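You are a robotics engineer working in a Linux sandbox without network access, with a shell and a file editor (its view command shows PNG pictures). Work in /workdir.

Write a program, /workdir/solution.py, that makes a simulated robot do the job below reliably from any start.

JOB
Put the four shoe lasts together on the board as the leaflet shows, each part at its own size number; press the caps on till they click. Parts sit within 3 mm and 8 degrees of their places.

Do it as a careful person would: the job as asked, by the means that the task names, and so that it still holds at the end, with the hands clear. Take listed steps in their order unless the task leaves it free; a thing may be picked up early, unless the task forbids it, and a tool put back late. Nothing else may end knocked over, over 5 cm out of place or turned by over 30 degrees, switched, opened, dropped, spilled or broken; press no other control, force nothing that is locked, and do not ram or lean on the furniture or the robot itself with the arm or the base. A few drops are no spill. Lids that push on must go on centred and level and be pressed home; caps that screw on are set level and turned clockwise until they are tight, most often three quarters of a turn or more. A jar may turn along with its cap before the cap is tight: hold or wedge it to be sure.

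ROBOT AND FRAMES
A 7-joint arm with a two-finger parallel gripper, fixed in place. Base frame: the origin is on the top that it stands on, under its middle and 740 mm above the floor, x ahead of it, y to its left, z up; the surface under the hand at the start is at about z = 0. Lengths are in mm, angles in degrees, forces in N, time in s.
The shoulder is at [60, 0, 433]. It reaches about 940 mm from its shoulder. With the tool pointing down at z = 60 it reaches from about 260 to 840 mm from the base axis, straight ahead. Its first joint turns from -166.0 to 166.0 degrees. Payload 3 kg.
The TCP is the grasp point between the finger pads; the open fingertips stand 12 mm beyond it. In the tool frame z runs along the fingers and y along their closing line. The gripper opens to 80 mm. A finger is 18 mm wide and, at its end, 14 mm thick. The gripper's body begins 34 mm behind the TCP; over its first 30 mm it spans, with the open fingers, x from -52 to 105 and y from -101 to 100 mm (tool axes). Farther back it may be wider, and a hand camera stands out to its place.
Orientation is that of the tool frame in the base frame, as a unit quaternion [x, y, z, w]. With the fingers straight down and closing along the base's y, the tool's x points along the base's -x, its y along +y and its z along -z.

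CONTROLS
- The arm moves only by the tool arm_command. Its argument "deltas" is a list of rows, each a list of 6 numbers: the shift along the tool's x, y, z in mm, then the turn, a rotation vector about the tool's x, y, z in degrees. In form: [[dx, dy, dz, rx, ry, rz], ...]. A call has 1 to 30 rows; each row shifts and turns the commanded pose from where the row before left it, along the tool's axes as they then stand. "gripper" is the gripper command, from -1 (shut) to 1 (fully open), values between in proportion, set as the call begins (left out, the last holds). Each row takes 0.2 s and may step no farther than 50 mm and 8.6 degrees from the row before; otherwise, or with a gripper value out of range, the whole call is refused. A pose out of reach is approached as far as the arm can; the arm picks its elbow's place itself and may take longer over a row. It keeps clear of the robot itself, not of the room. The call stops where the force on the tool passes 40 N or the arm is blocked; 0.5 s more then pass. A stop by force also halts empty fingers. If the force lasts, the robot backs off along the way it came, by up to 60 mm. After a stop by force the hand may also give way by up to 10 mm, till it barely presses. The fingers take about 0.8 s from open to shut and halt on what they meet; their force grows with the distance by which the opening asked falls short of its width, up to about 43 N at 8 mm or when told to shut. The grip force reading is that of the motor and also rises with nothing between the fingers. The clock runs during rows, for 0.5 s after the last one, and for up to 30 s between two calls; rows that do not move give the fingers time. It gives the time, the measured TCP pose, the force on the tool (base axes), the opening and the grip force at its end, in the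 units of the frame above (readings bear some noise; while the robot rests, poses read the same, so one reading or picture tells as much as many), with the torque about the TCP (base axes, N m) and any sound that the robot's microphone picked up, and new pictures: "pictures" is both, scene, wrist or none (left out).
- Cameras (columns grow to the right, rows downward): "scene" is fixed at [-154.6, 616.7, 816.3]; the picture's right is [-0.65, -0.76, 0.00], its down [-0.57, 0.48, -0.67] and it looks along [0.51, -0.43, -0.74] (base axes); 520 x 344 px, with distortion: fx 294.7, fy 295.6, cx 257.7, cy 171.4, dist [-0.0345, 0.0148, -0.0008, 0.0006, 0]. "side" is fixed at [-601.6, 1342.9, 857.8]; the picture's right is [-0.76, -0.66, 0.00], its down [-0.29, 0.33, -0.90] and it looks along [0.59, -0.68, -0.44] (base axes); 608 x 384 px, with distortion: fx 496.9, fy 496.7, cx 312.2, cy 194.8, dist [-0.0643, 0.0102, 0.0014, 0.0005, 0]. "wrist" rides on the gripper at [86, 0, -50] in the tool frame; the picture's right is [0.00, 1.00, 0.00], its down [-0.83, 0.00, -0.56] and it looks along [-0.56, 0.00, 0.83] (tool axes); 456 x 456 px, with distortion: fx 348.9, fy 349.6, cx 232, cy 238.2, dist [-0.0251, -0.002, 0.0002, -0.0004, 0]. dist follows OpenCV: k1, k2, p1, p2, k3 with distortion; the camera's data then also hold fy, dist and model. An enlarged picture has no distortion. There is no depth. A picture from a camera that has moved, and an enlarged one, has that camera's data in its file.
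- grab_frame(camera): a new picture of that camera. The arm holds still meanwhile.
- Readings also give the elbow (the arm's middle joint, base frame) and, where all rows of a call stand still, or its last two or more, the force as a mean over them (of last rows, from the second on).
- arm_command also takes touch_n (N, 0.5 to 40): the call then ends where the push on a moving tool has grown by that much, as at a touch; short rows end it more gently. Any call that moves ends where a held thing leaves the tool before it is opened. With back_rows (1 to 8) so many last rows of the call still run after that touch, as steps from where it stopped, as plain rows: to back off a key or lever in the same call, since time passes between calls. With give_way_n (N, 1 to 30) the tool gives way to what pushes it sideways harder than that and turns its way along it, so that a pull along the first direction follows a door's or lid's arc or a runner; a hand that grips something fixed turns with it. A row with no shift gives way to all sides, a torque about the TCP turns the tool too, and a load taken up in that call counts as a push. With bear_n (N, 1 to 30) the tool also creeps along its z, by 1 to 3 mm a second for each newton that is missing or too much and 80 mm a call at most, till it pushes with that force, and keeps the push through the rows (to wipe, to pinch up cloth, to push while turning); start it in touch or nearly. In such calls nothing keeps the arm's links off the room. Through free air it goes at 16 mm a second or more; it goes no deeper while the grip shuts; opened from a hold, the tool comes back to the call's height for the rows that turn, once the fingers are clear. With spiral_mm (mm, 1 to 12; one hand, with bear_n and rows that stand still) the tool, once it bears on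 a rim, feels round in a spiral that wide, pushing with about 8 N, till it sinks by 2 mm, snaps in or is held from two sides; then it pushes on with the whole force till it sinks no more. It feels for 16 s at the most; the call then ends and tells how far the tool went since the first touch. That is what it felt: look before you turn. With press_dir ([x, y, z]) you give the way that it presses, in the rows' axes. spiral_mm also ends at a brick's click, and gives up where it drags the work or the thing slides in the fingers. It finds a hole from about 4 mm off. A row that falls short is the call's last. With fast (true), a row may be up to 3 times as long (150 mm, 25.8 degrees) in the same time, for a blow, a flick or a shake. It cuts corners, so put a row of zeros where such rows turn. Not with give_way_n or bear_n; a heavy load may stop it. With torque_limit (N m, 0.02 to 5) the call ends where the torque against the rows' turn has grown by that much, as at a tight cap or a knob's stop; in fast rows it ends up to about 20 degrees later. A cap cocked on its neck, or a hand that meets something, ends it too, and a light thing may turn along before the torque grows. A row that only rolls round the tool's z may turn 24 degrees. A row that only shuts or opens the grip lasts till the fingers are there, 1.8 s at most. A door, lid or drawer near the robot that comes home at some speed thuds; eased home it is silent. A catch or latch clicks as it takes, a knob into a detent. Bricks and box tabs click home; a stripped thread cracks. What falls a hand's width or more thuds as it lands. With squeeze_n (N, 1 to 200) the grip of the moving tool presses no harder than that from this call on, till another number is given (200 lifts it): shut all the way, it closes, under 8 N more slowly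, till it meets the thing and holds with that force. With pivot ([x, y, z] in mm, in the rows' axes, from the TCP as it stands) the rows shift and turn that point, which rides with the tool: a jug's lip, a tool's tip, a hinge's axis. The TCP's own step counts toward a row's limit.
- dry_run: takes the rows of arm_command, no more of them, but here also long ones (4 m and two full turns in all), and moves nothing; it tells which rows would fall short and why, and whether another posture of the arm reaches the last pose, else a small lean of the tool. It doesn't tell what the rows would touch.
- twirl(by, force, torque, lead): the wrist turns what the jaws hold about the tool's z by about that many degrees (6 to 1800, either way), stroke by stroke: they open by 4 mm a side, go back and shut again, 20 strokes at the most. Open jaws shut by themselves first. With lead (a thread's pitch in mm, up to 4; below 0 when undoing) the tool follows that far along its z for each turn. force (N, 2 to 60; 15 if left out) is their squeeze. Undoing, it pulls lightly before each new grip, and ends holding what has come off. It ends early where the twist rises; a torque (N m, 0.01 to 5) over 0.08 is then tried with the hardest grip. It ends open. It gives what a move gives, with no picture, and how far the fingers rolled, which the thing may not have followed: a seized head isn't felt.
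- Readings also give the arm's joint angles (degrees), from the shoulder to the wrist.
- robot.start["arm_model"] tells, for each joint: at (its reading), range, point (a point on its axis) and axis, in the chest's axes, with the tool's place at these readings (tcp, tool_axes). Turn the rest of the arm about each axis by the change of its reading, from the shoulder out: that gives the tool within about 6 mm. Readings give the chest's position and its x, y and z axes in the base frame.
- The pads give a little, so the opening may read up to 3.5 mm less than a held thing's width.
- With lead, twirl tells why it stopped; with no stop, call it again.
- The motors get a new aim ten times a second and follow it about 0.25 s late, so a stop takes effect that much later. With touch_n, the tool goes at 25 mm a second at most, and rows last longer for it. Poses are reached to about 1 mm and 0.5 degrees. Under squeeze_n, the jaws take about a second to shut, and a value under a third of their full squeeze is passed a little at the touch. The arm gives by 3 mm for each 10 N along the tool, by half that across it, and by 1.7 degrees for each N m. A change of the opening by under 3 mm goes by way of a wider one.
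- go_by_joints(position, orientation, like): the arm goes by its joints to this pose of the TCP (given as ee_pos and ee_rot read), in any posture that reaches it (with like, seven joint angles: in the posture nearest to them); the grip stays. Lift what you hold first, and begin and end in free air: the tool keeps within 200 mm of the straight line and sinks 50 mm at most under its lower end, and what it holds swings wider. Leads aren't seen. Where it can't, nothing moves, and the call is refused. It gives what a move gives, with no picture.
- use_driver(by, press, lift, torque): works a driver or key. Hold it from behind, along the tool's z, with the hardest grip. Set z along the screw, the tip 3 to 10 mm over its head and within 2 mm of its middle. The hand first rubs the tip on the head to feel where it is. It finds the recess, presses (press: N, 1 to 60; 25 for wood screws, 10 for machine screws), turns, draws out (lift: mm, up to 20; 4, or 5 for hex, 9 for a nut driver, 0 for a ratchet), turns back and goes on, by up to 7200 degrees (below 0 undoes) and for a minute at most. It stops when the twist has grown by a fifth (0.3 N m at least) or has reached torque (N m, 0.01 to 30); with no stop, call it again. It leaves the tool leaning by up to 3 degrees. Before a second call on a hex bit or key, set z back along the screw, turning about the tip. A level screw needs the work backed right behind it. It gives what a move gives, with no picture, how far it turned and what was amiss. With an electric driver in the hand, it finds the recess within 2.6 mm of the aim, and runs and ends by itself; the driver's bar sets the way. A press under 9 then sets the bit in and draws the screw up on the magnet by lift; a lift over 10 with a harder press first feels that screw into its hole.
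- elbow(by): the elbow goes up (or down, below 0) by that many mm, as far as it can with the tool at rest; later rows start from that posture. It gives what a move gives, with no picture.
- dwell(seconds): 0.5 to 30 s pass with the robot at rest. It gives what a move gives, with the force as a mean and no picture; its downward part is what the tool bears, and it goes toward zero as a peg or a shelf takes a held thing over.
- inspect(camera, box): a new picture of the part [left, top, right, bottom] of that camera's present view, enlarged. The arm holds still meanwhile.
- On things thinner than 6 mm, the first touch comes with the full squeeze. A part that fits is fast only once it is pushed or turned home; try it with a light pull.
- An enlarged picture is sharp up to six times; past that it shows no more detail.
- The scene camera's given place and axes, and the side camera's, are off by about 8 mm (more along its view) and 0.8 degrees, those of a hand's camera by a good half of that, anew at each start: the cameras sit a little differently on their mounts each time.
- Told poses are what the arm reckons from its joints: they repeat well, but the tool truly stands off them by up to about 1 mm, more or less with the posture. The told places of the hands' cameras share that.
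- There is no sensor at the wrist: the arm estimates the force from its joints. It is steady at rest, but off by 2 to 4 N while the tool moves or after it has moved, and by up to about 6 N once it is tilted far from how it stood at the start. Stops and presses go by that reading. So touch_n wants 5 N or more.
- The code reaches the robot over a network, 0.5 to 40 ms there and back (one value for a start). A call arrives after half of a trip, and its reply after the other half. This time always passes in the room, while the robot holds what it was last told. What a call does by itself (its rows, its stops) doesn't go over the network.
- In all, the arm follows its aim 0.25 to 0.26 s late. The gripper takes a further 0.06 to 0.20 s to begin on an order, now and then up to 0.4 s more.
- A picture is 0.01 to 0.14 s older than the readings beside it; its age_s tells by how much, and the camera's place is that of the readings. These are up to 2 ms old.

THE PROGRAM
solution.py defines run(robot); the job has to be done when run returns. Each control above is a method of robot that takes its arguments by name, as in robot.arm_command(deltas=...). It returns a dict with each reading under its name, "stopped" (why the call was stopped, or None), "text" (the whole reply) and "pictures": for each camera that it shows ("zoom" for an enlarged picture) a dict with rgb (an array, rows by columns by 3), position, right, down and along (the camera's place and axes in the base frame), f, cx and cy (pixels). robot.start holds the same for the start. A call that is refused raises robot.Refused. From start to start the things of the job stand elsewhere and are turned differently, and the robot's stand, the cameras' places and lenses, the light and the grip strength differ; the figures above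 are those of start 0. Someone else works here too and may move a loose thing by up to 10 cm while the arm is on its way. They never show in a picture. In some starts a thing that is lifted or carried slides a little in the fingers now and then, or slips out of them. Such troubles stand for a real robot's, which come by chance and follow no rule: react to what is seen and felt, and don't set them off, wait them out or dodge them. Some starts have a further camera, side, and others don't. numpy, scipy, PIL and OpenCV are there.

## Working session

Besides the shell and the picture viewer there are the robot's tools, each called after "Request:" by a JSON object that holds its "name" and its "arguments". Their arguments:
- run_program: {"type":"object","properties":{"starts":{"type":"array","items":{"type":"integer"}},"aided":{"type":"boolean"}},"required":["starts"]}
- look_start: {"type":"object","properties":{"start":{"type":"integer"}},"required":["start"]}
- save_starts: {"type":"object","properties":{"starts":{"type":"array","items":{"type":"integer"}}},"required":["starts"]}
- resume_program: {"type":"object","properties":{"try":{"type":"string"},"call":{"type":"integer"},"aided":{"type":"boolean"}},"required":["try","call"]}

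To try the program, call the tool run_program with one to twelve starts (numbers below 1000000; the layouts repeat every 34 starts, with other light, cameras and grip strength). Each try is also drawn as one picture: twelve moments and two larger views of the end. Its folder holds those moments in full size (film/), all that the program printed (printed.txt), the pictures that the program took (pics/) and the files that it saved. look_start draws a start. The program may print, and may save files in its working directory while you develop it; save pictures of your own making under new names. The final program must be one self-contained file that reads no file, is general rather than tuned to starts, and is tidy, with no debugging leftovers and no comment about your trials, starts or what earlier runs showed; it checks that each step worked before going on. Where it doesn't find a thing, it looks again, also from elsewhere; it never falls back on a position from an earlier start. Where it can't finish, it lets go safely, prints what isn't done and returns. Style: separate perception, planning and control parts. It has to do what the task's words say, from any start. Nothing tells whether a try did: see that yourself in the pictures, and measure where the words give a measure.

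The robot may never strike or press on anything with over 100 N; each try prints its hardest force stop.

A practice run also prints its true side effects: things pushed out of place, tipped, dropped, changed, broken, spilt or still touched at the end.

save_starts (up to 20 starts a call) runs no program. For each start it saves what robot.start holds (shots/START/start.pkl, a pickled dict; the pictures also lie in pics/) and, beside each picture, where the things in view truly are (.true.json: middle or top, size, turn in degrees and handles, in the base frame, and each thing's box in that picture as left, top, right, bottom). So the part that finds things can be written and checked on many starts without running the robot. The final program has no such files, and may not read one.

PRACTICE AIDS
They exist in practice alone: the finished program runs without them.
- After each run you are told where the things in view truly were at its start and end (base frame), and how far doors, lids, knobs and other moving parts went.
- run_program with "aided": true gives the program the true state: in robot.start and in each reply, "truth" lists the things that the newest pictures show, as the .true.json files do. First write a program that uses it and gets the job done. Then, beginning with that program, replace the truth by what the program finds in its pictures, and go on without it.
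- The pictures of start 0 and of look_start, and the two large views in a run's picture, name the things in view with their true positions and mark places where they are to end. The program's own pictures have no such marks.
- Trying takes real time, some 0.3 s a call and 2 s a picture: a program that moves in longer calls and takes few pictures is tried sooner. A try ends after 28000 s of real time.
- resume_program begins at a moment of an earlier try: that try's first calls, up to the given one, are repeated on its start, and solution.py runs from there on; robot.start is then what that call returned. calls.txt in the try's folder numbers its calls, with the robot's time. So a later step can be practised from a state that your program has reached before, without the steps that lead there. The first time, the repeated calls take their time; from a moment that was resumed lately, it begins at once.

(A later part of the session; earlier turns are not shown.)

```bash
cd /workdir && cat dev/m3_ctrl.py; cat dev/m4_dev.py; cat dev/build.sh
```

```text
# ======================================================================================================================
# Control
# ======================================================================================================================

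IN_HAND = np.array([3.0, 0.5, 3.0, 0.7, 6.0, 0.7])
SURVEY_HEIGHT, CARRY_HEIGHT = 460.0, 105.0
ATTEMPTS = 6
OUT_OF_REACH = "out of reach"


class Trouble(Exception):
    """A step did not work."""


class Moved(Trouble):
    """A thing is not where it was seen."""


def grip_command(opening):
    return 2 * min(opening, OPEN) / OPEN - 1


class Arm:
    """Moves, grips and looks. Keeps track of the commanded pose, since the robot takes steps relative to it."""

    def __init__(self, robot):
        self.robot = robot
        self.mount_error, self.gains = np.zeros(6), np.ones(3)
        self._read(robot.start)
        self.aim = self.pose

    def _read(self, reply):
        self.reply = reply
        self.pose = pose(reply["ee_pos"], Rotation.from_quat(reply["ee_rot"]).as_matrix())
        self.opening, self.joints = reply["width"], np.array(reply["joint angles"])
        self.heard = " ".join(row for row in reply["text"].splitlines() if row.startswith("heard"))

    def _rows(self, way):
        return [difference(one, other).tolist() for one, other in itertools.pairwise([self.aim] + way)]

    def reaches(self, way):
        stride = int(np.ceil(len(way) / 29))
        try:
            text = self.robot.dry_run(deltas=self._rows(way[::-stride][::-1]))["text"]
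        except self.robot.Refused:
            return False
        if "every row is in reach" not in text: log(" DRY", self.joints, len(way), way[-1][:3, 3], text[-230:])  #DEV
        return "every row is in reach" in text

    def take_posture(self, goal):
        """Go by the joints, in legs so short that the robot has no cause for a detour. Returns if it got there."""
        for joints in cut_up(self.joints, goal, 40):
            tool = tool_of(joints)
            q0, t0 = self.joints, self.reply["time"]  #DEV
            try:
                self._read(self.robot.go_by_joints(position=tool[:3, 3].tolist(), like=joints.tolist(),
                                                   orientation=Rotation.from_matrix(tool[:3, :3]).as_quat().tolist()))
            except self.robot.Refused:
                log(" REFUSED", self.joints, joints, tool[:3, 3])  #DEV
                return False
            dev_swing(self, q0, t0, joints)  #DEV
            self.aim = self.pose if self.reply["stopped"] else tool
            if self.reply["stopped"]:
                raise Trouble(f"the arm stopped: {self.reply['stopped']}")
        return True

    def follow(self, way, **options):
        """Go through the poses and settle. Returns why the arm stopped on the way, or None."""
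        steps = []
        for one, other in itertools.pairwise([self.aim] + way):
            step = difference(one, other)
            steps += line(one, other, int(max(np.linalg.norm(step[:3]) / 49, np.linalg.norm(step[3:]) / 8.5)) + 1)
        steps.append(steps[-1])
        for first in range(0, len(steps), 30):
            part = steps[first:first + 30]
            self._read(self.robot.arm_command(deltas=self._rows(part), **options))
            self.aim = part[-1]
            if self.reply["stopped"] or OUT_OF_REACH in self.reply["text"]:
                self.aim = self.pose
                log(" STOP", self.reply["ee_pos"], self.reply["contact_force"], self.opening, (self.reply["stopped"] or self.reply["text"][-200:])[:70])  #DEV
                return self.reply["stopped"] or OUT_OF_REACH
        return None

    def move(self, way, **options):
        stop = self.follow(way, **options)
        if stop:
            raise Trouble(f"the arm stopped: {stop}")

    def withdraw(self, way):
        """Go as far along a way as the arm reaches."""
        stop = self.follow(way)
        if stop not in (None, OUT_OF_REACH):
            raise Trouble(f"the arm stopped: {stop}")

    def grip(self, opening):
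        self._read(self.robot.arm_command(deltas=[[0.0] * 6] * 2, gripper=grip_command(opening)))

    def look(self):
        view = View(self.robot.grab_frame(camera="wrist")["pictures"]["wrist"], self.opening)
        view.calibrate(self.mount_error)
        view.balance(self.gains)
        self.aim = self.pose = view.tool
        keep(self, view)  #DEV
        return view


class Job:
    def __init__(self, robot):
        self.arm = Arm(robot)
        self.scene = None
        self.current, self.held, self.in_hand = None, None, None

    # ---- Getting about -----------------------------------------------------------------------------------------------

    def surroundings(self):
        """The obstacles, the opening and the load for a move through free air."""
        load = (self.in_hand, self.held.shape.box) if self.held else None
        return Obstacles(self.scene, without=[self.held], margin=10.0), self.arm.opening, load

    def relax(self):
        """Undo the swing of elbow and wrist that the arm gathers in long moves and in tight places."""
        arm = self.arm
        for _ in range(2):
            if abs(arm.joints[2]) < 35 and abs(arm.joints[4]) < 50:
                return
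            log(" relax", arm.joints, arm.pose[:3, 3])  #DEV
            goal = next(relaxed_postures(arm.joints, *self.surroundings()), None)
            if goal is None or not arm.take_posture(goal):
                roomy = around_shoulder(bearing_of(arm.pose), 360, max(arm.pose[2, 3], 200))
                way = next(free_swings(arm.joints, roomy @ turn(z=-bearing_of(arm.pose)) @ pose(rotation=arm.pose[:3, :3]),
                                       *self.surroundings()), None)
                log(" relax by way of", way and way[-1][:3, 3])  #DEV
                arm.withdraw(way or [arm.pose])

    def go_to(self, way):
        """Go to the first pose of a way if the arm can follow the rest from there. Returns whether it did."""
        self.relax()
        for swing in free_swings(self.arm.joints, way[0], *self.surroundings()):
            if self.arm.reaches(swing + way[1:]):
                self.arm.move(swing)
                return True
        return False

    def look_at(self, point, distance, yaws=None):
        """A picture of a point, by preference taken from the robot's side; None if there is no place for that."""
        yaws = heading(point - SHOULDER) + np.arange(0, 360, 30) if yaws is None else yaws
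        if self.arm.opening < OPEN - 5:
            self.arm.grip(OPEN)
        for tool in itertools.islice(viewpoints(point, distance, yaws, Obstacles(self.scene, margin=25.0)), 6):
            if self.go_to([tool]):
                return self.arm.look()
        return None

    # ---- Finding things ----------------------------------------------------------------------------------------------

    def survey(self):
        """Sweep the table from high up, find the board and the leaflet, and calibrate the camera on the board."""
        arm = self.arm
        arm.withdraw([shift(z=SURVEY_HEIGHT - arm.pose[2, 3]) @ arm.pose])
        side = 1 if arm.joints[0] < 0 else -1
        views = []
        for pitch, bearings in ((-20, np.arange(-120, 121, 40)), (-5, np.arange(100, -101, -40))):
            for bearing in side * bearings:
                tool = around_shoulder(bearing, 385, SURVEY_HEIGHT) @ pointing_down(0, pitch)
                arm.withdraw(next(swings(arm.pose, tool, (twist_of(arm.pose, -arm.joints[6]), 0))))
                views.append(arm.look())
            arm.gains = grey_gains(views)
            for view in views:
                view.balance(arm.gains)
            board = rough_board(views)
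            if board is not None:
                break
        else:
            raise Trouble("the board was not found")
        board, arm.mount_error, _ = fit_board_and_mount(views, board, arm.mount_error)
        leaflet = find_leaflet(views, board)
        self.scene = Scene(board, leaflet, find_wall(views, leaflet))
        self.scene.find_parts(views, 0.55)
        for yaw in heading(board[:3, 0]) + np.array([180, 270, 360]):
            views.append(self.look_at(carry(board, [10.0, 0.0, 0.0]), 310, yaw + np.array([0, -20, 20])))
        views = [view for view in views if view]
        board, arm.mount_error, agreeing = fit_board_and_mount(views, board, arm.mount_error)
        log("mount", arm.mount_error, agreeing, len(views), board[:2, 3], heading(board[:, 0]))  #DEV
        if agreeing < 600:
            raise Trouble("the outlines on the board were not recognised")
        leaflet = find_leaflet(views, board)
        self.scene = Scene(board, leaflet, find_wall(views, leaflet))
        self.scene.find_parts(views, 0.55)
        self.scene.find_caps(views)
        self.scene.note_table()
        log("missing", [str(t) for t in self.scene.missing()])  #DEV

    def search(self, thing):
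        """Look for a missing thing: first from three sides where it was last seen, then all over the table."""
        places = [(around_shoulder(bearing, radius)[:3, 3], bearing + side)
                  for radius, side, bearings in ((190, 180, range(-100, 101, 50)), (420, 0, range(120, -121, -40)),
                                                 (720, 0, range(-125, 126, 25)), (420, 120, range(100, -101, -40)))
                  for bearing in bearings]
        if thing.last_seen is not None:
            places = [(thing.last_seen, heading(thing.last_seen - SHOULDER) + side) for side in (0, 180, 90)] + places
        for point, yaw in places:
            view = self.look_at(point, 380, yaw + np.arange(0, 360, 30))
            log("search", thing, point, bool(view))  #DEV
            if view:
                self.scene.update(view)
            if thing.pose is not None:
                return
        raise Trouble("it was not found")

    # ---- Taking and letting go ---------------------------------------------------------------------------------------

    def reach_for(self, thing, fitting):
        """Go to the stand-off of the best grasp that the arm reaches. Returns that grasp, or None."""
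        for grasp in itertools.islice(pick_plans(self.scene, thing, fitting), 8):
            if self.go_to(approach(thing.pose @ grasp.tool)[::2]):
                return grasp
        return None

    def take(self, thing, grasp):
        arm, scene = self.arm, self.scene
        planned = thing.pose
        log("take", thing, thing.pose[:3, 3], "cost", grasp.cost, grasp.fits, "t", arm.reply["time"])  #DEV
        scene.update(arm.look())
        if thing.pose is None or np.abs(difference(planned, thing.pose)).max() > 12:
            raise Moved("it is no longer where it was")
        log(" hover", difference(planned, thing.pose), arm.joints)  #DEV
        tool = thing.pose @ grasp.tool
        if approach_cost(tool, grasp.opening, Obstacles(scene, without=[thing]), slack=2.0) == np.inf:
            raise Moved("something is in the way")
        arm.grip(grasp.opening)
        arm.move([backed_off(tool), tool @ shift(z=-70)])
        arm.move([tool], touch_n=12)
        match = scene.match([arm.look()], thing, thing.pose, reaches=(4, 2, 1.5))
        log(" at grasp", difference(thing.pose, match.pose), match.support, match.in_sight, difference(tool, arm.pose))  #DEV
        if match.support < 0.3 or np.abs(difference(thing.pose, match.pose)).max() > 5:
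            raise Moved("it is not between the fingers")
        thing.pose = match.pose
        in_hand = inverse(grasp.tool)
        in_hand[[0, 2], 3] = (inverse(arm.pose) @ thing.pose)[[0, 2], 3]
        arm.grip(0.0)
        log(" width", arm.opening, grasp.width, arm.reply["gripper_force"])  #DEV
        if not -5 < arm.opening - grasp.width < 4:
            raise Trouble("the fingers did not close on it")
        self.held, self.in_hand = thing, in_hand
        thing.tried.append(grasp)
        arm.withdraw([shift(z=10) @ tool, shift(z=10) @ backed_off(tool)])

    def measure_load(self, view):
        """Measure how the held thing sits in the fingers."""
        thing, tool = self.held, view.tool
        slack = IN_HAND * (0.5 if thing.kind == CAP else 1)
        slides = ([0, 0, 0], [0, 6, 0], [6, 0, 0], [-6, 0, 0], [0, 0, 12], [0, 0, -12], [0, 12, 0], [0, 6, 12], [0, 6, -12])
        best = Match(tool @ self.in_hand)
        for x, z, pitch in slides:
            start = tool @ shift(x, 0, z + 12) @ turn(y=pitch) @ shift(z=-12) @ self.in_hand
            match = self.scene.match([view], thing, start, slack=slack, axes=tool[:3, :3], reaches=(5, 2.5, 1.5, 1.5))
            best = max(best, match, key=lambda one: one.support)
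            if best.support > (0.55 if thing.kind == CAP else 0.8):
                break
        log(" in hand", difference(tool @ self.in_hand, best.pose), best.support, best.in_sight, self.arm.opening)  #DEV
        if best.support < 0.45:
            raise Trouble("it has shifted in the fingers")
        thing.pose, self.in_hand = best.pose, inverse(tool) @ best.pose

    def holding(self, frame):
        """The tool pose that brings the held thing to this pose."""
        return frame @ inverse(self.in_hand)

    def load_error(self, frame):
        return difference(frame, self.arm.pose @ self.in_hand)

    def bring(self, goals, hover):
        """Carry the held thing to the first of the goals that is in reach, and hold it at hover from there."""
        obstacles = Obstacles(self.scene, without=[self.held], margin=0.0)
        for goal in goals:
            low, end = self.holding(goal @ hover), self.holding(goal)
            high = shift(z=max(0.0, CARRY_HEIGHT - (goal @ hover)[2, 3])) @ low
            if approach_cost(end, self.arm.opening + 10, obstacles) < np.inf and self.go_to([high, low, end]):
                self.arm.move([low])
                return goal
        raise Trouble("no place for it is in reach")

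    def release(self, frame):
        """Open, and back out from the thing that now has this pose."""
        self.held.pose, self.held = frame, None
        self.arm.grip(self.arm.opening + 12)
        self.arm.withdraw([backed_off(self.arm.pose)])

    def set_down(self):
        """Put the held thing on a free spot of the table."""
        thing = self.held
        spot = self.bring(free_spots(self.scene, thing), shift(z=25))
        log(" set down", thing, spot[:3, 3], heading(spot[:, 0]))  #DEV
        self.arm.follow([self.holding(spot @ shift(z=-1.0))], touch_n=10)
        self.release(spot)
        self.scene.update(self.arm.look())

    # ---- The three steps of the leaflet ------------------------------------------------------------------------------

    def fit_heel(self, heel):
        """Lower the heel over its peg."""
        arm, scene = self.arm, self.scene
        hover = shift(z=PEG_BOX[1, 2] + 8)
        self.bring([goal_of(scene, heel)], hover)
        for offset in ((0, 0), (0, 0), (1.2, 0), (-1.2, 0), (0, 1.2), (0, -1.2)):
            view = arm.look()
            self.measure_load(view)
            board = board_in_view(view, scene.board, view.clutter(scene.known()))
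            log(" board", difference(scene.board, board), arm.joints)  #DEV
            goal = board @ shift(y=LANE_Y[heel.size])
            arm.move([self.holding(goal @ shift(*offset, -4) @ hover)])
            arm.follow([self.holding(goal @ shift(*offset, -0.7))], touch_n=12)
            self.measure_load(arm.look())
            log(" seated", self.load_error(goal), arm.reply["contact_force"])  #DEV
            if self.load_error(goal)[2] < 3:
                self.release(goal)
                return self.confirm(heel)
            arm.move([shift(z=hover[2, 3] - self.load_error(goal)[2]) @ arm.pose, self.holding(goal @ hover)])
        raise Trouble("it does not go on its peg")

    def fit_forepart(self, forepart):
        """Slide the forepart's tenon down the dovetail of its heel."""
        arm, scene = self.arm, self.scene
        heel, top = scene.thing(HEEL, forepart.size), joint_height(forepart.size)
        hover = shift(22, 0, top + 6)
        self.bring([goal_of(scene, forepart)], hover)
        for offset in ((0, 0), (0.5, 0), (0, 0.6), (0, -0.6), (-0.4, 0), (1.0, 0)):
            view = arm.look()
            forepart.pose = view.tool @ self.in_hand
            self.measure_load(view)
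            match = scene.match([view], heel, heel.pose, reaches=(3, 1.5, 1.5))
            log(" heel", difference(heel.pose, match.pose), match.support, match.in_sight, arm.joints)  #DEV
            if match.support < 0.5:
                raise Trouble("its heel is not on the peg")
            heel.pose = match.pose
            goal = goal_of(scene, forepart)
            aim = goal @ shift(*offset)
            for height in (top + 6, top + 3, top + 0.8):
                arm.move([self.holding(aim @ shift(z=height))])
                arm.look()
                log(" over", self.load_error(aim @ shift(z=height)))  #DEV
            blocked = arm.follow([self.holding(aim @ shift(z=top - 6.5))], touch_n=10)
            self.measure_load(arm.look())
            log(" entry", self.load_error(goal @ shift(z=top)), arm.reply["contact_force"])  #DEV
            if not blocked and abs(self.load_error(goal)[4]) < 3:
                arm.follow([self.holding(goal @ shift(z=-0.5))], touch_n=12)
                log(" seated", self.load_error(goal), arm.reply["contact_force"])  #DEV
                if self.load_error(goal)[2] < 4:
                    self.release(goal)
                    return self.confirm(forepart)
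            arm.move([shift(z=top + 8 - self.load_error(goal)[2]) @ arm.pose, self.holding(goal @ hover)])
        raise Trouble("it does not go into the dovetail")

    def fit_cap(self, cap):
        """Press the cap on its pin till it clicks."""
        arm, scene = self.arm, self.scene
        hover = shift(z=PIN_HEIGHT + 22)
        goal = self.bring(goals_for(scene, cap, inverse(self.in_hand)), hover)
        for depth in (9, 12, 14):
            view = arm.look()
            self.measure_load(view)
            seat = scene.match([view], Thing(SEAT, cap.size), goal, reaches=(3, 1.5, 1))
            log(" seat", difference(goal, seat.pose), seat.support, seat.in_sight)  #DEV
            aim = seat.pose if seat.support > 0.5 else goal
            arm.move([self.holding(aim @ shift(z=PIN_HEIGHT + 3))])
            arm.follow([self.holding(aim @ shift(z=-depth))], touch_n=32)
            log(" pressed", self.load_error(aim), arm.reply["contact_force"], arm.heard)  #DEV
            if "snap" in arm.heard or "click" in arm.heard:
                arm.follow([self.holding(aim)])
                self.release(aim)
                return self.confirm(cap)
            arm.move([self.holding(aim @ hover)])
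        raise Trouble("it does not click")

    def confirm(self, thing):
        """Check in a picture that the thing is at its place."""
        match = self.scene.match([self.arm.look()], thing, thing.pose, reaches=(3, 1.5, 1.5))
        error = difference(thing.pose, match.pose)
        log(" confirm", thing, error, match.support, match.in_sight)  #DEV
        thing.placed = match.support > 0.45 and np.linalg.norm(error[:2]) < 2.5
        if not thing.placed:
            raise Trouble("it does not sit at its place")
        thing.pose = match.pose

    # ---- The whole job -----------------------------------------------------------------------------------------------

    def advance(self, due):
        """Assemble one of the things that are due or, if none is ready for that, make one ready."""
        for self.current in due:
            grasp = self.current.pose is not None and self.reach_for(self.current, fitting=True)
            if grasp:
                self.take(self.current, grasp)
                return {HEEL: self.fit_heel, FOREPART: self.fit_forepart, CAP: self.fit_cap}[self.held.kind](self.held)
        thing = self.current = due[0]
        thing.failures += 1
        if thing.pose is None:
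            return self.search(thing)
        for loose in itertools.chain([thing], blockers(self.scene, thing)):
            grasp = self.reach_for(loose, fitting=False)
            if grasp:
                self.take(loose, grasp)
                return self.set_down()
        thing.last_seen, thing.pose = thing.centre, None
        raise Trouble("no grasp reaches it")

    def recover(self):
        """Get to a state with empty fingers in free air, and see what lies below."""
        arm, thing = self.arm, self.held
        if thing and arm.opening < 8:
            thing.last_seen, thing.pose, self.held = arm.pose[:3, 3] * [1, 1, 0], None, None
        if self.held:
            arm.follow([shift(z=max(0.0, CARRY_HEIGHT - (arm.pose @ self.in_hand)[2, 3])) @ arm.pose])
            return self.set_down()
        arm.grip(max(arm.opening, 30) + 10)
        if arm.pose[2, 3] < 125:
            arm.follow([arm.pose @ shift(z=arm.pose[2, 3] - 135)])
        self.scene.update(arm.look())

    def do_step(self, kind):
        scene = self.scene
        while True:
            due = [thing for thing in scene.things if thing.kind == kind and not thing.placed
                   and thing.failures < ATTEMPTS and (kind == HEEL or scene.thing(HEEL, thing.size).placed)]
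            if not due:
                return
            try:
                self.advance(sorted(due, key=lambda thing: thing.failures))
            except Trouble as trouble:
                print(f"{self.current}: {trouble}")
                log(f"TROUBLE {self.current}: {trouble}")  #DEV
                self.current.failures += 0.5 if isinstance(trouble, Moved) else 1
                self.recover()

    def work(self):
        self.survey()
        for kind in (HEEL, FOREPART, CAP):
            self.do_step(kind)


def run(robot):
    job = Job(robot)
    try:
        job.work()
    except Trouble as trouble:
        print(trouble)
    finally:  #DEV
        dump(job)  #DEV
    left = [str(thing) for thing in job.scene.things if not thing.placed] if job.scene else ["everything"]
    print("Not done: " + ", ".join(left) if left else "All four lasts are together.")


import pickle, time
_LOG = []; _VIEWS = []
def log(*a):
    with np.printoptions(precision=2, suppress=True, linewidth=200):
        _LOG.append(" ".join(f"{x:.2f}" if isinstance(x, float) else str(x) for x in a))
    open("log.txt", "a").write(_LOG[-1] + "\n")
_JOB = []
def keep(arm, view):
    import copy
    job = _JOB[0] if _JOB else None
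    st = None
    if job and job.scene:
        st = dict(things=[(t.kind, t.size, t.pose, t.placed) for t in job.scene.things], board=job.scene.board, leaflet=job.scene.leaflet, wall=job.scene.wall, table=job.scene.table,
                  held=job.held and (job.held.kind, job.held.size), in_hand=job.in_hand)
    pic = dict(rgb=view.raw.astype(np.uint8), f=view.focal[0], fy=view.focal[1], cx=view.middle[0] + .5, cy=view.middle[1] + .5, dist=view.distortion,
               position=view.told[:3, 3], right=view.told[:3, 0], down=view.told[:3, 1], along=view.told[:3, 2])
    _VIEWS.append(dict(pic=pic, opening=arm.opening, mount=arm.mount_error, gains=arm.gains, state=st, t=arm.reply["time"]))
    log(f"  [view {len(_VIEWS) - 1} t={arm.reply['time']}]")
def dump(job):
    pickle.dump(_VIEWS, open("views.pkl", "wb"))
_init = Job.__init__
def _new(self, robot):
    _init(self, robot); _JOB.append(self)
Job.__init__ = _new
def dev_swing(arm, q0, t0, goal):
    dq = arm.joints - q0
    pts = np.array([tool_of(q0 + dq * s)[:3, 3] for s in np.linspace(0, 1, 12)])
    want = 0.8 + max(np.linalg.norm(np.diff(pts, axis=0), axis=1).sum() / 260, np.abs(dq).max() / 43)
    took = arm.reply["time"] - t0
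    if arm.reply["stopped"] or np.abs(arm.joints - goal).max() > 8:
        log(" SWING", q0, goal, arm.joints, arm.reply["stopped"], arm.opening)
    log(f"  [swing {took:.1f} {want:.1f}]")
cd /workdir; cat dev/m0_head.py dev/m1_perc.py dev/m2_plan.py dev/m3_ctrl.py dev/m4_dev.py > dev/sol.py
if [ "$1" = final ]; then cat dev/m0_head.py dev/m1_perc.py dev/m2_plan.py dev/m3_ctrl.py | grep -v '#DEV$' > solution.py; else cp dev/sol.py solution.py; fi
python -c "import sys; sys.path.insert(0,'dev'); import sol"
```

```bash
cd /workdir && sed -n 1,330p dev/m1_perc.py
```

```text
# ======================================================================================================================
# Perception
#
# Everything is measured with the wrist camera, by laying the known shapes over its pictures.
# ======================================================================================================================

TOLD_MOUNT = pose((86.5, 0.0, -51.25), [[0, -0.8266, -0.5628], [1, 0, 0], [0, -0.5628, 0.8266]])
RESTING, FREE = np.array([30.0, 30.0, 1e-3, 1e-3, 1e-3, 30.0]), np.full(6, 30.0)


class View:
    """One picture of the wrist camera, with the fingers where they stood."""

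    def __init__(self, picture, opening):
        self.raw = picture["rgb"].astype(np.float32)
        self.focal = np.array([picture["f"], picture.get("fy", picture["f"])])
        self.middle = np.array([picture["cx"], picture["cy"]]) - 0.5
        self.distortion = np.array(picture.get("dist", np.zeros(5)), float)
        axes = Rotation.from_matrix(np.transpose([picture["right"], picture["down"], picture["along"]]))
        self.told = pose(picture["position"], axes.as_matrix())
        self.tool = self.told @ inverse(TOLD_MOUNT)
        self.fingers = [(self.tool, box) for box in finger_boxes(opening)]
        self.calibrate(np.zeros(6))
        self.balance(np.ones(3))

    def calibrate(self, mount_error):
        self.camera = stepped(self.told, mount_error)
        self.eye = self.camera[:3, 3]

    def balance(self, gains):
        self.rgb = self.raw * gains.astype(np.float32)
        self.green = greenness(cv2.GaussianBlur(self.rgb, (0, 0), 0.7)) > 0.5

    def _distort(self, flat):
        k1, k2, p1, p2, _ = self.distortion
        x, y = flat[..., 0], flat[..., 1]
        square = x * x + y * y
        radial = 1 + k1 * square + k2 * square ** 2
        return np.stack([x * radial + 2 * p1 * x * y + p2 * (square + 2 * x * x),
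                         y * radial + 2 * p2 * x * y + p1 * (square + 2 * y * y)], axis=-1)

    def project(self, points):
        local = (points - self.eye) @ self.camera[:3, :3]
        flat = np.clip(local[..., :2] / np.maximum(local[..., 2:], 1e-3), -1.5, 1.5)
        return self.middle + self.focal * self._distort(flat)

    def rays(self, pixels):
        flat = wanted = (pixels - self.middle) / self.focal
        for _ in range(4):
            flat = flat + wanted - self._distort(flat)
        return unit(np.concatenate([flat, np.ones_like(flat[..., :1])], axis=-1)) @ self.camera[:3, :3].T

    def on_level(self, pixels, height):
        rays = self.rays(pixels)
        return self.eye + rays * (height - self.eye[2]) / np.minimum(rays[..., 2:], -1e-3)

    def inside(self, pixels, border=3):
        return ((pixels >= border) & (pixels <= np.array(self.raw.shape[1::-1]) - 1 - border)).all(axis=-1)

    def sample(self, pixels, image=None):
        """Colours at a grid of pixel positions."""
        grid = pixels.astype(np.float32)
        return cv2.remap(self.rgb if image is None else image, grid[..., 0], grid[..., 1], cv2.INTER_LINEAR,
                         borderMode=cv2.BORDER_REPLICATE)

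    def shows(self, points, blinds=()):
        """Which points are in the picture, with neither a finger nor one of these (pose, box) pairs in the way."""
        seen = self.inside(self.project(points))
        for frame, box in list(blinds) + self.fingers:
            start, ends = carry(inverse(frame), self.eye), carry(inverse(frame), points)
            crossings = (box[:, None] + [[[-1.5]], [[1.5]]] - start) / (ends - start + 1e-9)
            seen &= crossings.min(axis=0).max(axis=1) > np.minimum(crossings.max(axis=0).min(axis=1), 1.0)
        return seen

    def cover(self, point_sets, grow=0):
        """Mask of the pixels within the convex hull of any of these sets of points."""
        mask = np.zeros(self.green.shape, np.uint8)
        for pixels in point_sets:
            cv2.fillConvexPoly(mask, cv2.convexHull(np.round(pixels * 8).astype(np.int32)), 1, shift=3)
        return (cv2.dilate(mask, np.ones((2 * grow + 1,) * 2)) if grow else mask) > 0

    def silhouette(self, shape, frame, grow=0):
        rings = self.project(carry(frame, np.concatenate([shape.rings[:-1:2], shape.rings[-1:]])))
        return self.cover(np.concatenate([rings[:-1], rings[1:]], axis=1), grow)

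    def clutter(self, things):
        """Mask of the pixels at which these things are expected."""
        mask = np.zeros(self.green.shape, bool)
        for thing in things:
            if self.inside(self.project(carry(thing.pose, thing.shape.points))).any():
                mask |= self.silhouette(thing.shape, thing.pose, 3)
                mask |= self.box_mask([(thing.pose, box) for box in thing.shape.fittings], 2)
        return mask

    def marked(self, pixels, mask):
        return self.sample(pixels[None], mask.astype(np.uint8))[0] > 0

    def box_mask(self, boxes, grow=0):
        """Mask of these (pose, box) pairs, as far as they lie in front of the camera."""
        grids = [carry(frame, box_points(box, 40)) for frame, box in boxes]
        grids = [grid[unit(grid - self.eye) @ self.camera[:3, 2] > 0.55] for grid in grids]
        return self.cover([self.project(grid) for grid in grids if len(grid)], grow)


# ---- Colours: each gives about 1 for its colour and 0 for others -----------------------------------------------------

def greenness(rgb):
    red, green, blue = np.moveaxis(rgb, -1, 0)
    return np.clip(np.minimum((green - red) / 0.35, (green - blue) / 0.7) / (green + 6), 0, 1)


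def woodness(rgb):
    red, green, blue = np.moveaxis(rgb, -1, 0)
    return ((green > 0.7 * red) & (green < 0.92 * red) & (blue > 0.28 * red) & (blue < 0.75 * red)) * 1.0


def redness(rgb):
    red, green, blue = np.moveaxis(rgb, -1, 0)
    return np.clip((red - 1.5 * np.maximum(green, blue)) / (red + 10) / 0.4, 0, 1)


def yellowness(rgb):
    red, green, blue = np.moveaxis(rgb, -1, 0)
    strength = np.clip((np.minimum(red, green) - 1.8 * blue) / (green + 10) / 0.5, 0, 1)
    return strength * ((green > 0.6 * red) & (green < 1.05 * red))


def blueness(rgb):
    red, green, blue = np.moveaxis(rgb, -1, 0)
    return np.clip((blue - np.maximum(1.2 * red, green)) / (blue + 10) / 0.4, 0, 1)


CAP_COLOUR = {21: redness, 23: yellowness, 25: blueness}


def grey_gains(views):
    """Gains of the three channels that turn the grey of the room neutral."""
    colours = np.vstack([view.raw[::4, ::4].reshape(-1, 3) for view in views])
    grey = (np.ptp(colours, axis=1) < 0.3 * colours.max(axis=1)) & (colours.min(axis=1) > 50)
    tint = np.median(colours[grey] / colours[grey].mean(axis=1, keepdims=True), axis=0)
    return 1 / tint


# ---- The board and the camera's mount --------------------------------------------------------------------------------

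@lru_cache(maxsize=None)
def board_outlines():
    """Points and normals of the four outlines that are printed on the board."""
    points, normals = [], []
    along = (1 - np.cos(np.linspace(0.2, np.pi - 0.2, 60))) / 2
    for size in SIZES:
        x, half, middle, *_ = last_profile(size, along)
        for side in (-1, 1):
            line = np.c_[x, LANE_Y[size] + middle + side * half, 0 * x]
            points.append(line)
            normals.append(unit(np.cross([0, 0, 1], np.gradient(line, axis=0))))
    return np.vstack(points), np.vstack(normals)


def board_pose(x, y, yaw):
    return shift(x, y, BOARD_TOP) @ turn(z=yaw)


def rough_board(views):
    """The patch of light wood that has the board's size, with the toes toward the robot; None if there is none."""
    step = 3.0
    axis = np.arange(-800, 800, step)
    ground = np.stack(np.broadcast_arrays(axis[None], axis[:, None], BOARD_TOP), axis=-1)
    votes = np.zeros(ground.shape[:2])
    for view in views:
        pixels = view.project(ground)
        seen = view.inside(pixels) & (view.sample(pixels, view.box_mask(view.fingers, 12).astype(np.uint8)) == 0)
        votes += seen * (woodness(view.sample(pixels)) - 0.4)
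    wood = ndimage.binary_opening(ndimage.binary_fill_holes(ndimage.binary_closing(votes > 0)), iterations=5)
    best, least = None, 60.0
    for patch in cv2.findContours(wood.astype(np.uint8), cv2.RETR_EXTERNAL, cv2.CHAIN_APPROX_SIMPLE)[0]:
        middle, sides, angle = cv2.minAreaRect(patch)
        misfit = np.abs(np.sort(sides) * step - np.ptp(BOARD_BOX, axis=0)[:2]).sum()
        if misfit < least:
            middle = axis[0] + step * np.array(middle)
            yaw = angle + 90 * (sides[0] > sides[1])
            yaw += 180 * (abs(wrapped(yaw - heading(-middle))) > 90)
            best, least = board_pose(*middle, yaw) @ shift(x=-BOARD_BOX[:, 0].mean()), misfit
    return best


def trace_outlines(view, board, reach, hidden=None):
    """Look for the printed lines within reach (mm) of their places: which points were found, and at which pixels."""
    points, normals = board_outlines()
    world = carry(board, points)
    pixels = view.project(world)
    across = view.project(world + normals @ board[:3, :3].T) - pixels
    scale = np.linalg.norm(across, axis=1, keepdims=True) + 1e-6
    flank = 8
    stride = np.maximum(0.25 / scale, 0.15)
    steps = np.arange(-1, 1.01, 1 / (np.ceil(reach / stride.min()) + flank)) * (np.ceil(reach / stride.min()) + flank)
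    scan = pixels[:, None] + steps[:, None] * (stride * across)[:, None]
    colours = ndimage.gaussian_filter1d(view.sample(scan), 1.5, axis=1)
    light = colours[..., 0]
    before, middle, after = light[:, :-2 * flank], light[:, flank:-flank], light[:, 2 * flank:]
    wood = woodness(colours)
    depth = ((before + after) / 2 - middle - 0.3 * np.abs(before - after)) / (before + after + 1) * 2
    depth *= wood[:, :-2 * flank] * wood[:, 2 * flank:] * (np.abs(steps[flank:-flank] * stride) <= reach)
    rows, peak = np.arange(len(points)), np.clip(depth.argmax(axis=1), 1, depth.shape[1] - 2)
    left, top, right = (depth[rows, peak + k] for k in (-1, 0, 1))
    found = (top > 0.05) & (left > 0) & (right > 0) & view.shows(world)
    if hidden is not None:
        found &= ~view.marked(pixels, hidden)
    offset = steps[peak + flank] + np.clip((right - left) / (2 * (2 * top - left - right) + 1e-9), -1, 1)
    return np.flatnonzero(found), (pixels + offset[:, None] * stride * across)[found]


def outline_errors(view, board, trace):
    points, normals = (array[trace[0]] for array in board_outlines())
    return ((carry(inverse(board), view.on_level(trace[1], BOARD_TOP)) - points) * normals).sum(axis=1)


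def fit_board_and_mount(views, board, mount_error):
    """The board's pose and the error of the camera's mount that make all views agree, and how many points do."""
    values = np.r_[board[:2, 3], heading(board[:, 0]), mount_error]

    def errors(trial, traces, scale):
        for view in views:
            view.calibrate(trial[3:])
        found = [outline_errors(view, board_pose(*trial[:3]), trace) for view, trace in zip(views, traces)]
        return np.r_[scale * np.arcsinh(np.concatenate(found) / scale), trial[3:] * [0.4, 0.4, 0.4, 6, 6, 6]]

    for reach in (12, 6, 3, 2):
        traces = [trace_outlines(view, board_pose(*values[:3]), reach) for view in views]
        values = least_squares(errors, values, args=(traces, reach / 4), max_nfev=12).x
        agreeing = int((np.abs(errors(values, traces, 1.0)) < 0.7).sum())
    return board_pose(*values[:3]), values[3:], agreeing


def board_in_view(view, board, hidden=None):
    """The board's pose as this one picture has it, which takes out the arm's small errors at that place."""
    start = np.r_[board[:2, 3], heading(board[:, 0])]
    values = start
    for reach in (3, 1.5):
        trace = trace_outlines(view, board_pose(*values), reach, hidden)
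        values = least_squares(
            lambda trial: np.r_[outline_errors(view, board_pose(*trial), trace), (trial - start) * [0.4, 0.4, 3.0]],
            values, loss="soft_l1", f_scale=0.2, max_nfev=10).x
    return board_pose(*values)


# ---- The leaflet and the wall ----------------------------------------------------------------------------------------

def leaflet_points(across, up):
    """Points of the leaning sheet in the leaflet's frame (foot of the sheet, x toward the reader), from shares."""
    return np.stack(np.broadcast_arrays(-LEAFLET_LEAN * up, LEAFLET_WIDTH * across, LEAFLET_HEIGHT * up), axis=-1)


def best_edge(views, frames, inner, outer, contrast, hidden=None):
    """The frame in which the colours at the inner and at the outer points have the most contrast."""
    frames, total = np.array(frames), np.zeros(len(frames))
    for view in views:
        pixels = [view.project(np.einsum("fij,pj->fpi", frames[:, :3, :3], points) + frames[:, None, :3, 3])
                  for points in (inner, outer)]
        seen = view.inside(pixels[0]) & view.inside(pixels[1])
        if hidden:
            mask = hidden(view).astype(np.uint8)
            seen &= view.sample(pixels[0], mask) + view.sample(pixels[1], mask) == 0
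        total += (contrast(view.sample(pixels[0]) + 5, view.sample(pixels[1]) + 5) * seen).sum(axis=1)
    return frames[total.argmax()]


def frames_near(frame, *ranges):
    return [frame @ shift(x, y) @ turn(z=yaw) for x, y, yaw in itertools.product(*ranges)]


def find_leaflet(views, board):
    """The pose behind the board at which the sheet's edges part white paper from what lies around it."""
    spread, rise = np.linspace(-0.47, 0.47, 24), np.linspace(0.02, 0.6, 12)
    inner, outer = (np.vstack([leaflet_points(spread, 0.015 * side), leaflet_points(0.5 - 0.01 * side, rise),
                               leaflet_points(0.01 * side - 0.5, rise)]) for side in (1, -1))
    frame = board @ shift(z=-BOARD_TOP)
    for ranges in ((range(-220, -94, 5), range(-150, 151, 6), range(-10, 11, 2)),
                   (range(-6, 7, 2), range(-8, 9, 2), np.arange(-2, 2.1, 0.5))):
        frame = best_edge(views, frames_near(frame, *ranges), inner, outer,
                          lambda paper, ground: np.clip(np.log(paper.min(axis=-1) / ground.min(axis=-1)), -0.4, 0.4))
    return frame


def leaflet_mask(view, leaflet):
    """Mask of the sheet, whose pictures look like the things."""
    sheet = carry(leaflet, leaflet_points(np.array([[-0.51], [0.51]]), np.linspace(0, 1.03, 9)).reshape(-1, 3))
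    sheet = sheet[(sheet - view.eye) @ view.camera[:3, 2] > 20]
    return view.cover([view.project(sheet)] if len(sheet) else [])


def find_wall(views, leaflet):
    """The line behind the leaflet at which the table ends, as a pose with its x toward the room."""
    beside = np.outer(np.r_[-560:-229:15, 230:561:15], [0, 1, 0])
    frames = frames_near(leaflet, np.arange(-LEAFLET_DEPTH - 120, -LEAFLET_DEPTH + 8, 2), [0], np.arange(-7, 7.1, 0.5))
    return best_edge(views, frames, beside + [3, 0, 0], beside - [3, 0, 0],
                     lambda table, wall: np.minimum(np.abs(np.log(table / wall)).max(axis=-1), 0.4),
                     lambda view: leaflet_mask(view, leaflet) | view.box_mask(view.fingers, 6) | view.green)


# ---- Parts and caps --------------------------------------------------------------------------------------------------

@dataclass
class Match:
    """A pose laid over pictures: the share of the visible outline that lies on an edge, and the share in sight."""
    pose: np.ndarray
    support: float = 0.0
    in_sight: float = 0.0


def scan_edges(view, pixels, normals, reach, colour):
    """Offsets (px) along the normals at which the colour ends (None: at which any changes); NaN if out of reach."""
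    steps = np.arange(-np.ceil(reach) - 4, np.ceil(reach) + 4.1, 0.5)
    scan = pixels[:, None] + steps[:, None] * normals[:, None]
    colours = view.sample(scan)
    smooth = ndimage.uniform_filter1d(colours, 3, axis=1)
    if colour:
        fall = colour(smooth[:, 4:-12]) - colour(smooth[:, 12:-4])
    else:
        fall = np.tanh(np.linalg.norm(np.log((smooth[:, 5:-11] + 12) / (smooth[:, 11:-5] + 12)), axis=2) / 0.5)
    fall *= view.inside(scan[:, 4:-12], 0) & view.inside(scan[:, 12:-4], 0)
    best = (fall * (1 - 0.3 * np.abs(steps[8:-8]) / reach)).argmax(axis=1)
    rows = np.arange(len(pixels))
    window = colours[rows[:, None], best[:, None] + np.arange(17)]
    within, beyond = window[:, :4].mean(axis=1, keepdims=True), window[:, -4:].mean(axis=1, keepdims=True)
    contrast = ((within - beyond) ** 2).sum(axis=2)
    mixture = ((window[:, 3:-3] - beyond) * (within - beyond)).sum(axis=2) / (contrast + 1e-6)
    offsets = steps[best + 8] + (np.clip(mixture, -0.2, 1.2).sum(axis=1) - 5.5) / 2
    return np.where((fall[rows, best] > 0.35) & (contrast[:, 0] > 8 ** 2), offsets, np.nan)
```

```bash
cd /workdir && sed -n 331,643p dev/m1_perc.py
```

```text
def measure_outline(view, thing, frame, reach, hidden):
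    """Points and normals of the thing's visible outline, how far (mm) out of each the picture has it, and its share."""
    shape = thing.shape
    local, normals = shape.contour(carry(inverse(frame), view.eye))
    points, normals = carry(frame, local), normals @ frame[:3, :3].T
    pixels = view.project(points)
    outward = unit(view.project(points + 0.1 * normals) - pixels)
    kept = ~(view.marked(pixels + 2.5 * outward, view.silhouette(shape, frame)) & view.inside(pixels))
    spaced = np.zeros(len(points), bool)
    spaced[np.unique(np.round(points / 1.5), axis=0, return_index=True)[1]] = True
    if thing.kind == HEEL:
        kept &= box_distance(local, SLOT_BOX) > 0
    total = (kept & spaced).sum()
    kept &= spaced & view.shows(points, [(frame, box) for box in shape.fittings]) & ~view.marked(pixels, hidden)
    points, normals, pixels, outward = points[kept], normals[kept], pixels[kept], outward[kept]
    if len(points) < 5:
        return np.zeros((0, 3)), np.zeros((0, 3)), np.zeros(0), 0.0
    distance = np.linalg.norm(points - view.eye, axis=1)
    reach = max(1.5, reach * view.focal[0] / distance.mean())
    offsets = scan_edges(view, pixels, outward, reach, colour_of(thing))
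    gaps = (view.rays(pixels + offsets[:, None] * outward) * normals).sum(axis=1) * distance
    return points, normals, gaps, len(points) / total


def colour_of(thing):
    if thing.kind == SEAT:
        return lambda rgb: 1 - greenness(rgb)
    return CAP_COLOUR.get(thing.size) if thing.kind == CAP else greenness


def fit_pose(views, thing, frame, slack=RESTING, axes=None, reaches=(6, 3, 1.5, 1.5), hidden=None):
    """Move a pose onto the edges in the pictures. slack: how far it may go along and about the given axes."""
    axes = np.eye(3) if axes is None else axes
    hidden = hidden or [np.zeros_like(view.green) for view in views]
    moved, match = np.zeros(6), Match(frame)
    for reach in reaches:
        centre = carry(frame, thing.shape.centre)
        found = [measure_outline(view, thing, frame, reach, mask) for view, mask in zip(views, hidden)]
        points, normals, gaps = (np.concatenate([one[k] for one in found]) for k in range(3))
        pixel = np.concatenate([np.linalg.norm(one[0] - view.eye, axis=1) / view.focal[0]
                                for one, view in zip(found, views)])
        valid = np.isfinite(gaps)
        if valid.sum() < 8:
            return Match(frame, 0.0, max(one[3] for one in found))
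        slopes = np.c_[normals @ axes, np.radians(np.cross(points - centre, normals) @ axes)][valid]
        gaps, noise, step = gaps[valid], 0.25 + 0.35 * pixel[valid], np.zeros(6)
        for tolerance in (reach, reach / 2, reach / 4, reach / 4):
            weights = 0.1 / (noise ** 2 * (1 + (gaps - slopes @ step) ** 2 / (noise ** 2 + tolerance ** 2)) ** 2)
            step = np.linalg.solve(slopes.T * weights @ slopes + np.diag(1 / slack ** 2),
                                   slopes.T * weights @ gaps - moved / slack ** 2)
        moved += step
        frame = shift(*(centre + axes @ step[:3])) @ turn(*(axes @ step[3:])) @ shift(*-centre) @ frame
        support = np.exp(-0.125 * ((gaps - slopes @ step) / noise) ** 2).sum() / len(valid)
        match = Match(frame, support, max(one[3] for one in found))
    return match


def blobs(mask, least):
    count, labels, stats, _ = cv2.connectedComponentsWithStats(mask.astype(np.uint8))
    return [labels == k for k in range(1, count) if stats[k, cv2.CC_STAT_AREA] >= least]


def blob_centre(blob):
    rows, columns = np.nonzero(blob)
    return np.array([columns.mean(), rows.mean()])


def tangent_planes(view, blob, unsure):
    """Planes through the eye that touch a blob where it is not cut short: rows of outward normal and offset."""
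    outward = circle(36)[:, :2]
    pixels = cv2.findNonZero(blob.astype(np.uint8))[:, 0]
    touch = pixels[(pixels @ outward.T).argmax(axis=0)] + 0.5 * outward
    normals = unit(np.cross(view.rays(touch + outward[:, ::-1] * [-1, 1]), view.rays(touch)))
    return np.c_[normals, normals @ view.eye][view.inside(touch) & ~view.marked(touch + 2 * outward, unsure)]


@lru_cache(maxsize=None)
def attitudes(upright):
    """Rotations in even steps: all upright ones, or all there are."""
    if upright:
        return np.array([turn(z=yaw)[:3, :3] for yaw in range(0, 360, 10)])
    downs = [turn(z=side)[:3, :3] @ turn(y=tilt)[:3, 2] for tilt in range(0, 181, 15)
             for side in np.linspace(0, 360, 4 * round(5 * np.sin(np.radians(tilt))) or 1, endpoint=False)]
    return np.array([(turn(z=yaw) @ levelling(down))[:3, :3] for down in downs for yaw in range(0, 360, 15)])


def guess_poses(planes, shape, ground, upright):
    """Poses on the ground that fit between the planes, each with its misfit (mm); the best first, no two alike."""
    rotations = attitudes(upright)
    firmness = 1e3 if upright else 1.0
    normals = np.vstack([planes[:, :3], [0, 0, -1]])
    weights = np.r_[np.ones(len(planes)), firmness]
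    extents = np.array([(rotations @ point) @ normals.T for point in shape.hull], np.float32).max(axis=0)
    wanted = (np.r_[planes[:, 3], -ground] - extents) * weights
    places = np.linalg.lstsq(normals * weights[:, None], wanted.T, rcond=None)[0].T
    misfits = np.abs(places @ normals.T * weights - wanted).mean(axis=1)
    given = []
    for best in misfits.argsort():
        if all(np.trace(rotations[best].T @ other) < 2.7 for other in given):
            given.append(rotations[best])
            yield misfits[best], pose(places[best], rotations[best])


def shows_number(view, end):
    """Whether the end of a cap that has this pose bears the number; the other end is plain round its hole."""
    rings = np.array([5.6, 6.4, 7.2])[:, None, None] * circle(48)
    colours = view.sample(view.project(carry(end, rings))).reshape(-1, 3)
    dark, light = np.percentile(colours, [6, 94], axis=0)
    return (light - dark).max() > 0.24 * light.max()


def lacks_seat(view, seat, hidden):
    """Whether the picture is plain green where the grey seat of a heel should be."""
    points = carry(seat, 4.5 * circle(8))
    if unit(view.eye - seat[:3, 3]) @ seat[:3, 2] < 0.3 or not view.shows(points).all():
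        return False
    return view.marked(view.project(points), view.green & ~hidden).all()


def cap_mask(view, size):
    if size in CAP_COLOUR:
        return CAP_COLOUR[size](cv2.GaussianBlur(view.rgb, (0, 0), 0.7)) > 0.5
    paper = cv2.GaussianBlur(view.rgb.min(axis=2), (0, 0), 0.7)
    span = int(view.focal[0] * 4 * CAP_RADIUS / view.eye[2]) | 1
    ground = cv2.morphologyEx(paper, cv2.MORPH_OPEN, np.ones((span, span)))
    return (paper > 1.25 * cv2.blur(ground, (span, span)) + 8) & (paper > 0.75 * view.rgb.max(axis=2))


def slack_at_rest(thing, frame):
    round_from_above = thing.kind in (CAP, SEAT) and abs(frame[2, 2]) > 0.9
    return RESTING * [1, 1, 1, 1, 1, 1e-4 if round_from_above else 1]


class Scene:
    """What is known of the table: the board, the leaflet, the wall and the twelve things."""

    def __init__(self, board, leaflet, wall):
        self.board, self.leaflet, self.wall = board, leaflet, wall
        self.things = [Thing(kind, size) for kind in (HEEL, FOREPART, CAP) for size in SIZES]
        self.table = carry(board, corners(BOARD_BOX))[:, :2]

    def thing(self, kind, size):
        return next(thing for thing in self.things if (thing.kind, thing.size) == (kind, size))

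    def known(self, but=None):
        return [thing for thing in self.things if thing.pose is not None and thing is not but]

    def missing(self):
        return [thing for thing in self.things if thing.pose is None]

    def lane(self, size):
        return self.board @ shift(y=LANE_Y[size])

    def note_table(self):
        """Wherever a thing lies, there is table."""
        self.table = np.vstack([self.table] + [thing.centre[:2] for thing in self.known()])

    def ground(self, point):
        """Height of the surface under a point."""
        on_board = box_distance(carry(inverse(self.board), point)[:2], BOARD_BOX[:, :2]) < 0
        return BOARD_TOP * on_board

    def pegs(self):
        return [self.lane(size) @ shift(x=peg_x(size)) for size in SIZES]

    def fixtures(self, view):
        """Mask of what might pass for a cap: labels, pegs, bolts, and the robot's stand and fingers."""
        boxes = [(self.lane(size), LABEL_BOX) for size in SIZES] + [(peg, PEG_BOX) for peg in self.pegs()]
        boxes += [(self.board @ shift(*bolt), BOLT_BOX) for bolt in BOLTS]
        boxes += [(np.eye(4), STAND_BOX), (np.eye(4), TRUNK_BOX)]
        return view.box_mask(boxes, 2) | view.box_mask(view.fingers, 6)

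    def hidden(self, view, thing):
        """Mask of the pixels that tell nothing of this thing's outline."""
        if thing.kind in (CAP, SEAT):
            return np.zeros_like(view.green)
        return view.clutter(self.known(but=thing)) | leaflet_mask(view, self.leaflet)

    def match(self, views, thing, frame, **options):
        views = [view for view in views if view.inside(view.project(carry(frame, thing.shape.points))).any()]
        if not views:
            return Match(frame)
        options.setdefault("slack", slack_at_rest(thing, frame))
        hidden = [self.hidden(view, thing) for view in views]
        match = fit_pose(views, thing, frame, hidden=hidden, **options)
        if thing.kind == HEEL and any(lacks_seat(view, match.pose @ seat_on_heel(thing.size), mask)
                                      for view, mask in zip(views, hidden)):
            match.support /= 3
        return match

    def best_match(self, views, thing, frames, **options):
        matches = (self.match(views, thing, frame, **options) for frame in frames)
        return max(matches, key=lambda match: match.support, default=Match(None))

    def update(self, view):
        """Follow the loose things in a new picture, drop those that are gone, and look for the missing ones."""
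        for thing in self.known():
            if thing.placed or view.shows(carry(thing.pose, thing.shape.points)).mean() < 0.6:
                continue
            behind = [other for other in self.known(but=thing) if other.kind != CAP]
            if thing.kind == CAP and view.marked(view.project(thing.centre[None]), view.clutter(behind))[0]:
                continue
            match = self.match([view], thing, thing.pose)
            if match.in_sight > 0.45 and match.support > 0.5:
                thing.pose = match.pose
            elif match.in_sight > 0.45 and match.support < 0.35:
                thing.lose(upset=not thing.upright)
        self.find_parts([view], 0.78)
        self.find_caps([view])

    def part_leads(self, view):
        """The green blobs of a part's size that no known thing accounts for: mask, place and tangent planes."""
        taken = leaflet_mask(view, self.leaflet) | view.clutter(self.known())
        unsure = taken | view.box_mask(view.fingers, 3)
        for blob in blobs(ndimage.binary_opening(view.green & ~taken, iterations=2), 120):
            point = view.on_level(blob_centre(blob), 25.0)
            if 400 < blob.sum() * (np.linalg.norm(point - view.eye) / view.focal[0]) ** 2 < 14000:
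                yield blob, point, tangent_planes(view, blob, unsure)

    def find_parts(self, views, least):
        """Give poses to the missing heels and foreparts that stand upright in these views with this much support."""
        wanted = [thing for thing in self.missing() if thing.kind != CAP and not thing.upset]
        leads = [(view, *lead) for view in views for lead in self.part_leads(view)] if wanted else []
        leads.sort(key=lambda lead: np.linalg.norm(blob_centre(lead[1]) - lead[0].middle))
        finds = []
        for view, blob, point, planes in leads:
            if len(planes) < 18 or any(
                    (view.silhouette(thing.shape, match.pose) & blob).sum() > 0.5 * blob.sum()
                    for thing, match in (max(find.items(), key=lambda item: item[1].support) for find in finds)):
                continue
            guesses = [(misfit, thing, frame) for thing in wanted for misfit, frame in
                       itertools.islice(guess_poses(planes, thing.shape, self.ground(point), upright=True), 3)]
            tried = [(self.match([view], thing, frame), thing)
                     for _, thing, frame in sorted(guesses, key=lambda guess: guess[0])[:9]]
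            best, alike = max(tried, key=lambda one: one[0].support)
            if best.support < 0.5 or best.in_sight < 0.5:
                continue
            find = {thing: self.match(views, thing, best.pose @ shift(*(alike.shape.centre - thing.shape.centre)[:2]))
                    for thing in wanted if thing.kind == alike.kind}
            if max(match.support for match in find.values()) > least:
                finds.append(find)
        support = np.array([[find[thing].support if thing in find else 0 for thing in wanted] for find in finds])
        for row, column in zip(*linear_sum_assignment(-support.reshape(len(finds), len(wanted)))):
            if support[row, column] > least:
                wanted[column].pose = finds[row][wanted[column]].pose

    def cap_leads(self, view, size):
        """Poses of the blobs that have a cap's colour and size and lie on bare table or board."""
        taken = leaflet_mask(view, self.leaflet) | self.fixtures(view) | view.clutter(self.known())
        around = 2 * CAP_RADIUS * circle(24)
        for blob in blobs(ndimage.binary_fill_holes(ndimage.binary_closing(cap_mask(view, size) & ~taken)), 25):
            pixel = blob_centre(blob)
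            height = self.ground(view.on_level(pixel, BOARD_TOP))
            point = view.on_level(pixel, height + 0.7 * CAP_HEIGHT)
            square_mm = (np.linalg.norm(point - view.eye) / view.focal[0]) ** 2
            disc = np.pi * cv2.minEnclosingCircle(cv2.findNonZero(blob.astype(np.uint8)))[1] ** 2
            ring = view.sample(view.project(point + around)[None])[0]
            bare = (np.ptp(ring, axis=1) < 0.18 * ring.max(axis=1) + 2) | (woodness(ring) > 0)
            even = np.abs(np.log((ring[:, 1] + 8) / (np.median(ring[:, 1]) + 8))) < 0.3
            if 130 < blob.sum() * square_mm < 750 and blob.sum() > 0.5 * disc and (bare & even).mean() > 0.5:
                yield shift(*point[:2], height)

    def find_caps(self, views):
        """Give poses to the missing caps that these views show, each to the lead that most views agree on."""
        for cap in (thing for thing in self.missing() if thing.kind == CAP and not thing.upset):
            leads = [(view, frame) for view in views for frame in self.cap_leads(view, cap.size)]
            best = 0.0
            for _, frame in leads:
                witnesses = [view for view, other in leads if np.linalg.norm(other[:3, 3] - frame[:3, 3]) < CAP_RADIUS]
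                match = self.match(witnesses, cap, frame)
                if match.support > 0.4 and match.support * len(witnesses) > best:
                    cap.pose, best = match.pose, match.support * len(witnesses)

    def leads(self, view, thing):
        """Places in a view at which a missing thing may lie."""
        if thing.kind == CAP:
            return [carry(frame, thing.shape.centre) for frame in self.cap_leads(view, thing.size)]
        return [point for _, point, _ in self.part_leads(view)]

    def identify_part(self, views, part, point):
        """The pose, in any attitude, of a part that several views show near a point; None if it is not that part."""
        planes = [planes for view in views for _, place, planes in self.part_leads(view)
                  if np.linalg.norm(place - point) < 40]
        if len(planes) < 2:
            return None
        guesses = itertools.islice(guess_poses(np.vstack(planes), part.shape, self.ground(point), upright=False), 14)
        best = self.best_match(views, part, [frame for _, frame in guesses], slack=FREE, reaches=(6, 4, 2, 1.5, 1.5))
        if best.support < 0.72:
            return None
        level = shift(*best.pose[:2, 3], self.ground(best.pose[:3, 3])) @ turn(z=heading(best.pose[:, 0]))
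        return self.match(views, part, level).pose if np.abs(difference(level, best.pose)).max() < 3.5 else best.pose

    def identify_cap(self, views, cap, point):
        """The same for a cap, which lies on either end or on its rim."""
        places = [place for view in views for place in self.leads(view, cap) if np.linalg.norm(place - point) < 25]
        if len(places) < min(2, len(views)):
            return None
        flat = shift(*np.median(places, axis=0)[:2], self.ground(point))
        on_rim = [flat @ shift(z=CAP_RADIUS) @ turn(z=yaw) @ turn(y=90) @ shift(z=-CAP_HEIGHT / 2)
                  for yaw in range(0, 180, 20)]
        best = self.best_match(views, cap, [flat] + on_rim, reaches=(4, 2, 1.5, 1.5))
        return self.right_way_round(views, cap, best.pose) if best.support > 0.5 else None

    def right_way_round(self, views, cap, frame):
        """This pose of a cap or the one with its ends swapped, whichever has the number on the side where it is."""
        swap = shift(z=CAP_HEIGHT) @ turn(y=180)
        facing, view, seen = max(((unit(view.eye - one[:3, 3]) @ one[:3, 2], view, one)
                                  for view in views for one in (frame, frame @ swap)), key=lambda option: option[0])
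        if facing < 0.35:
            return frame
        return seen if shows_number(view, self.match([view], cap, seen).pose @ shift(z=CAP_HEIGHT)) else seen @ swap
```

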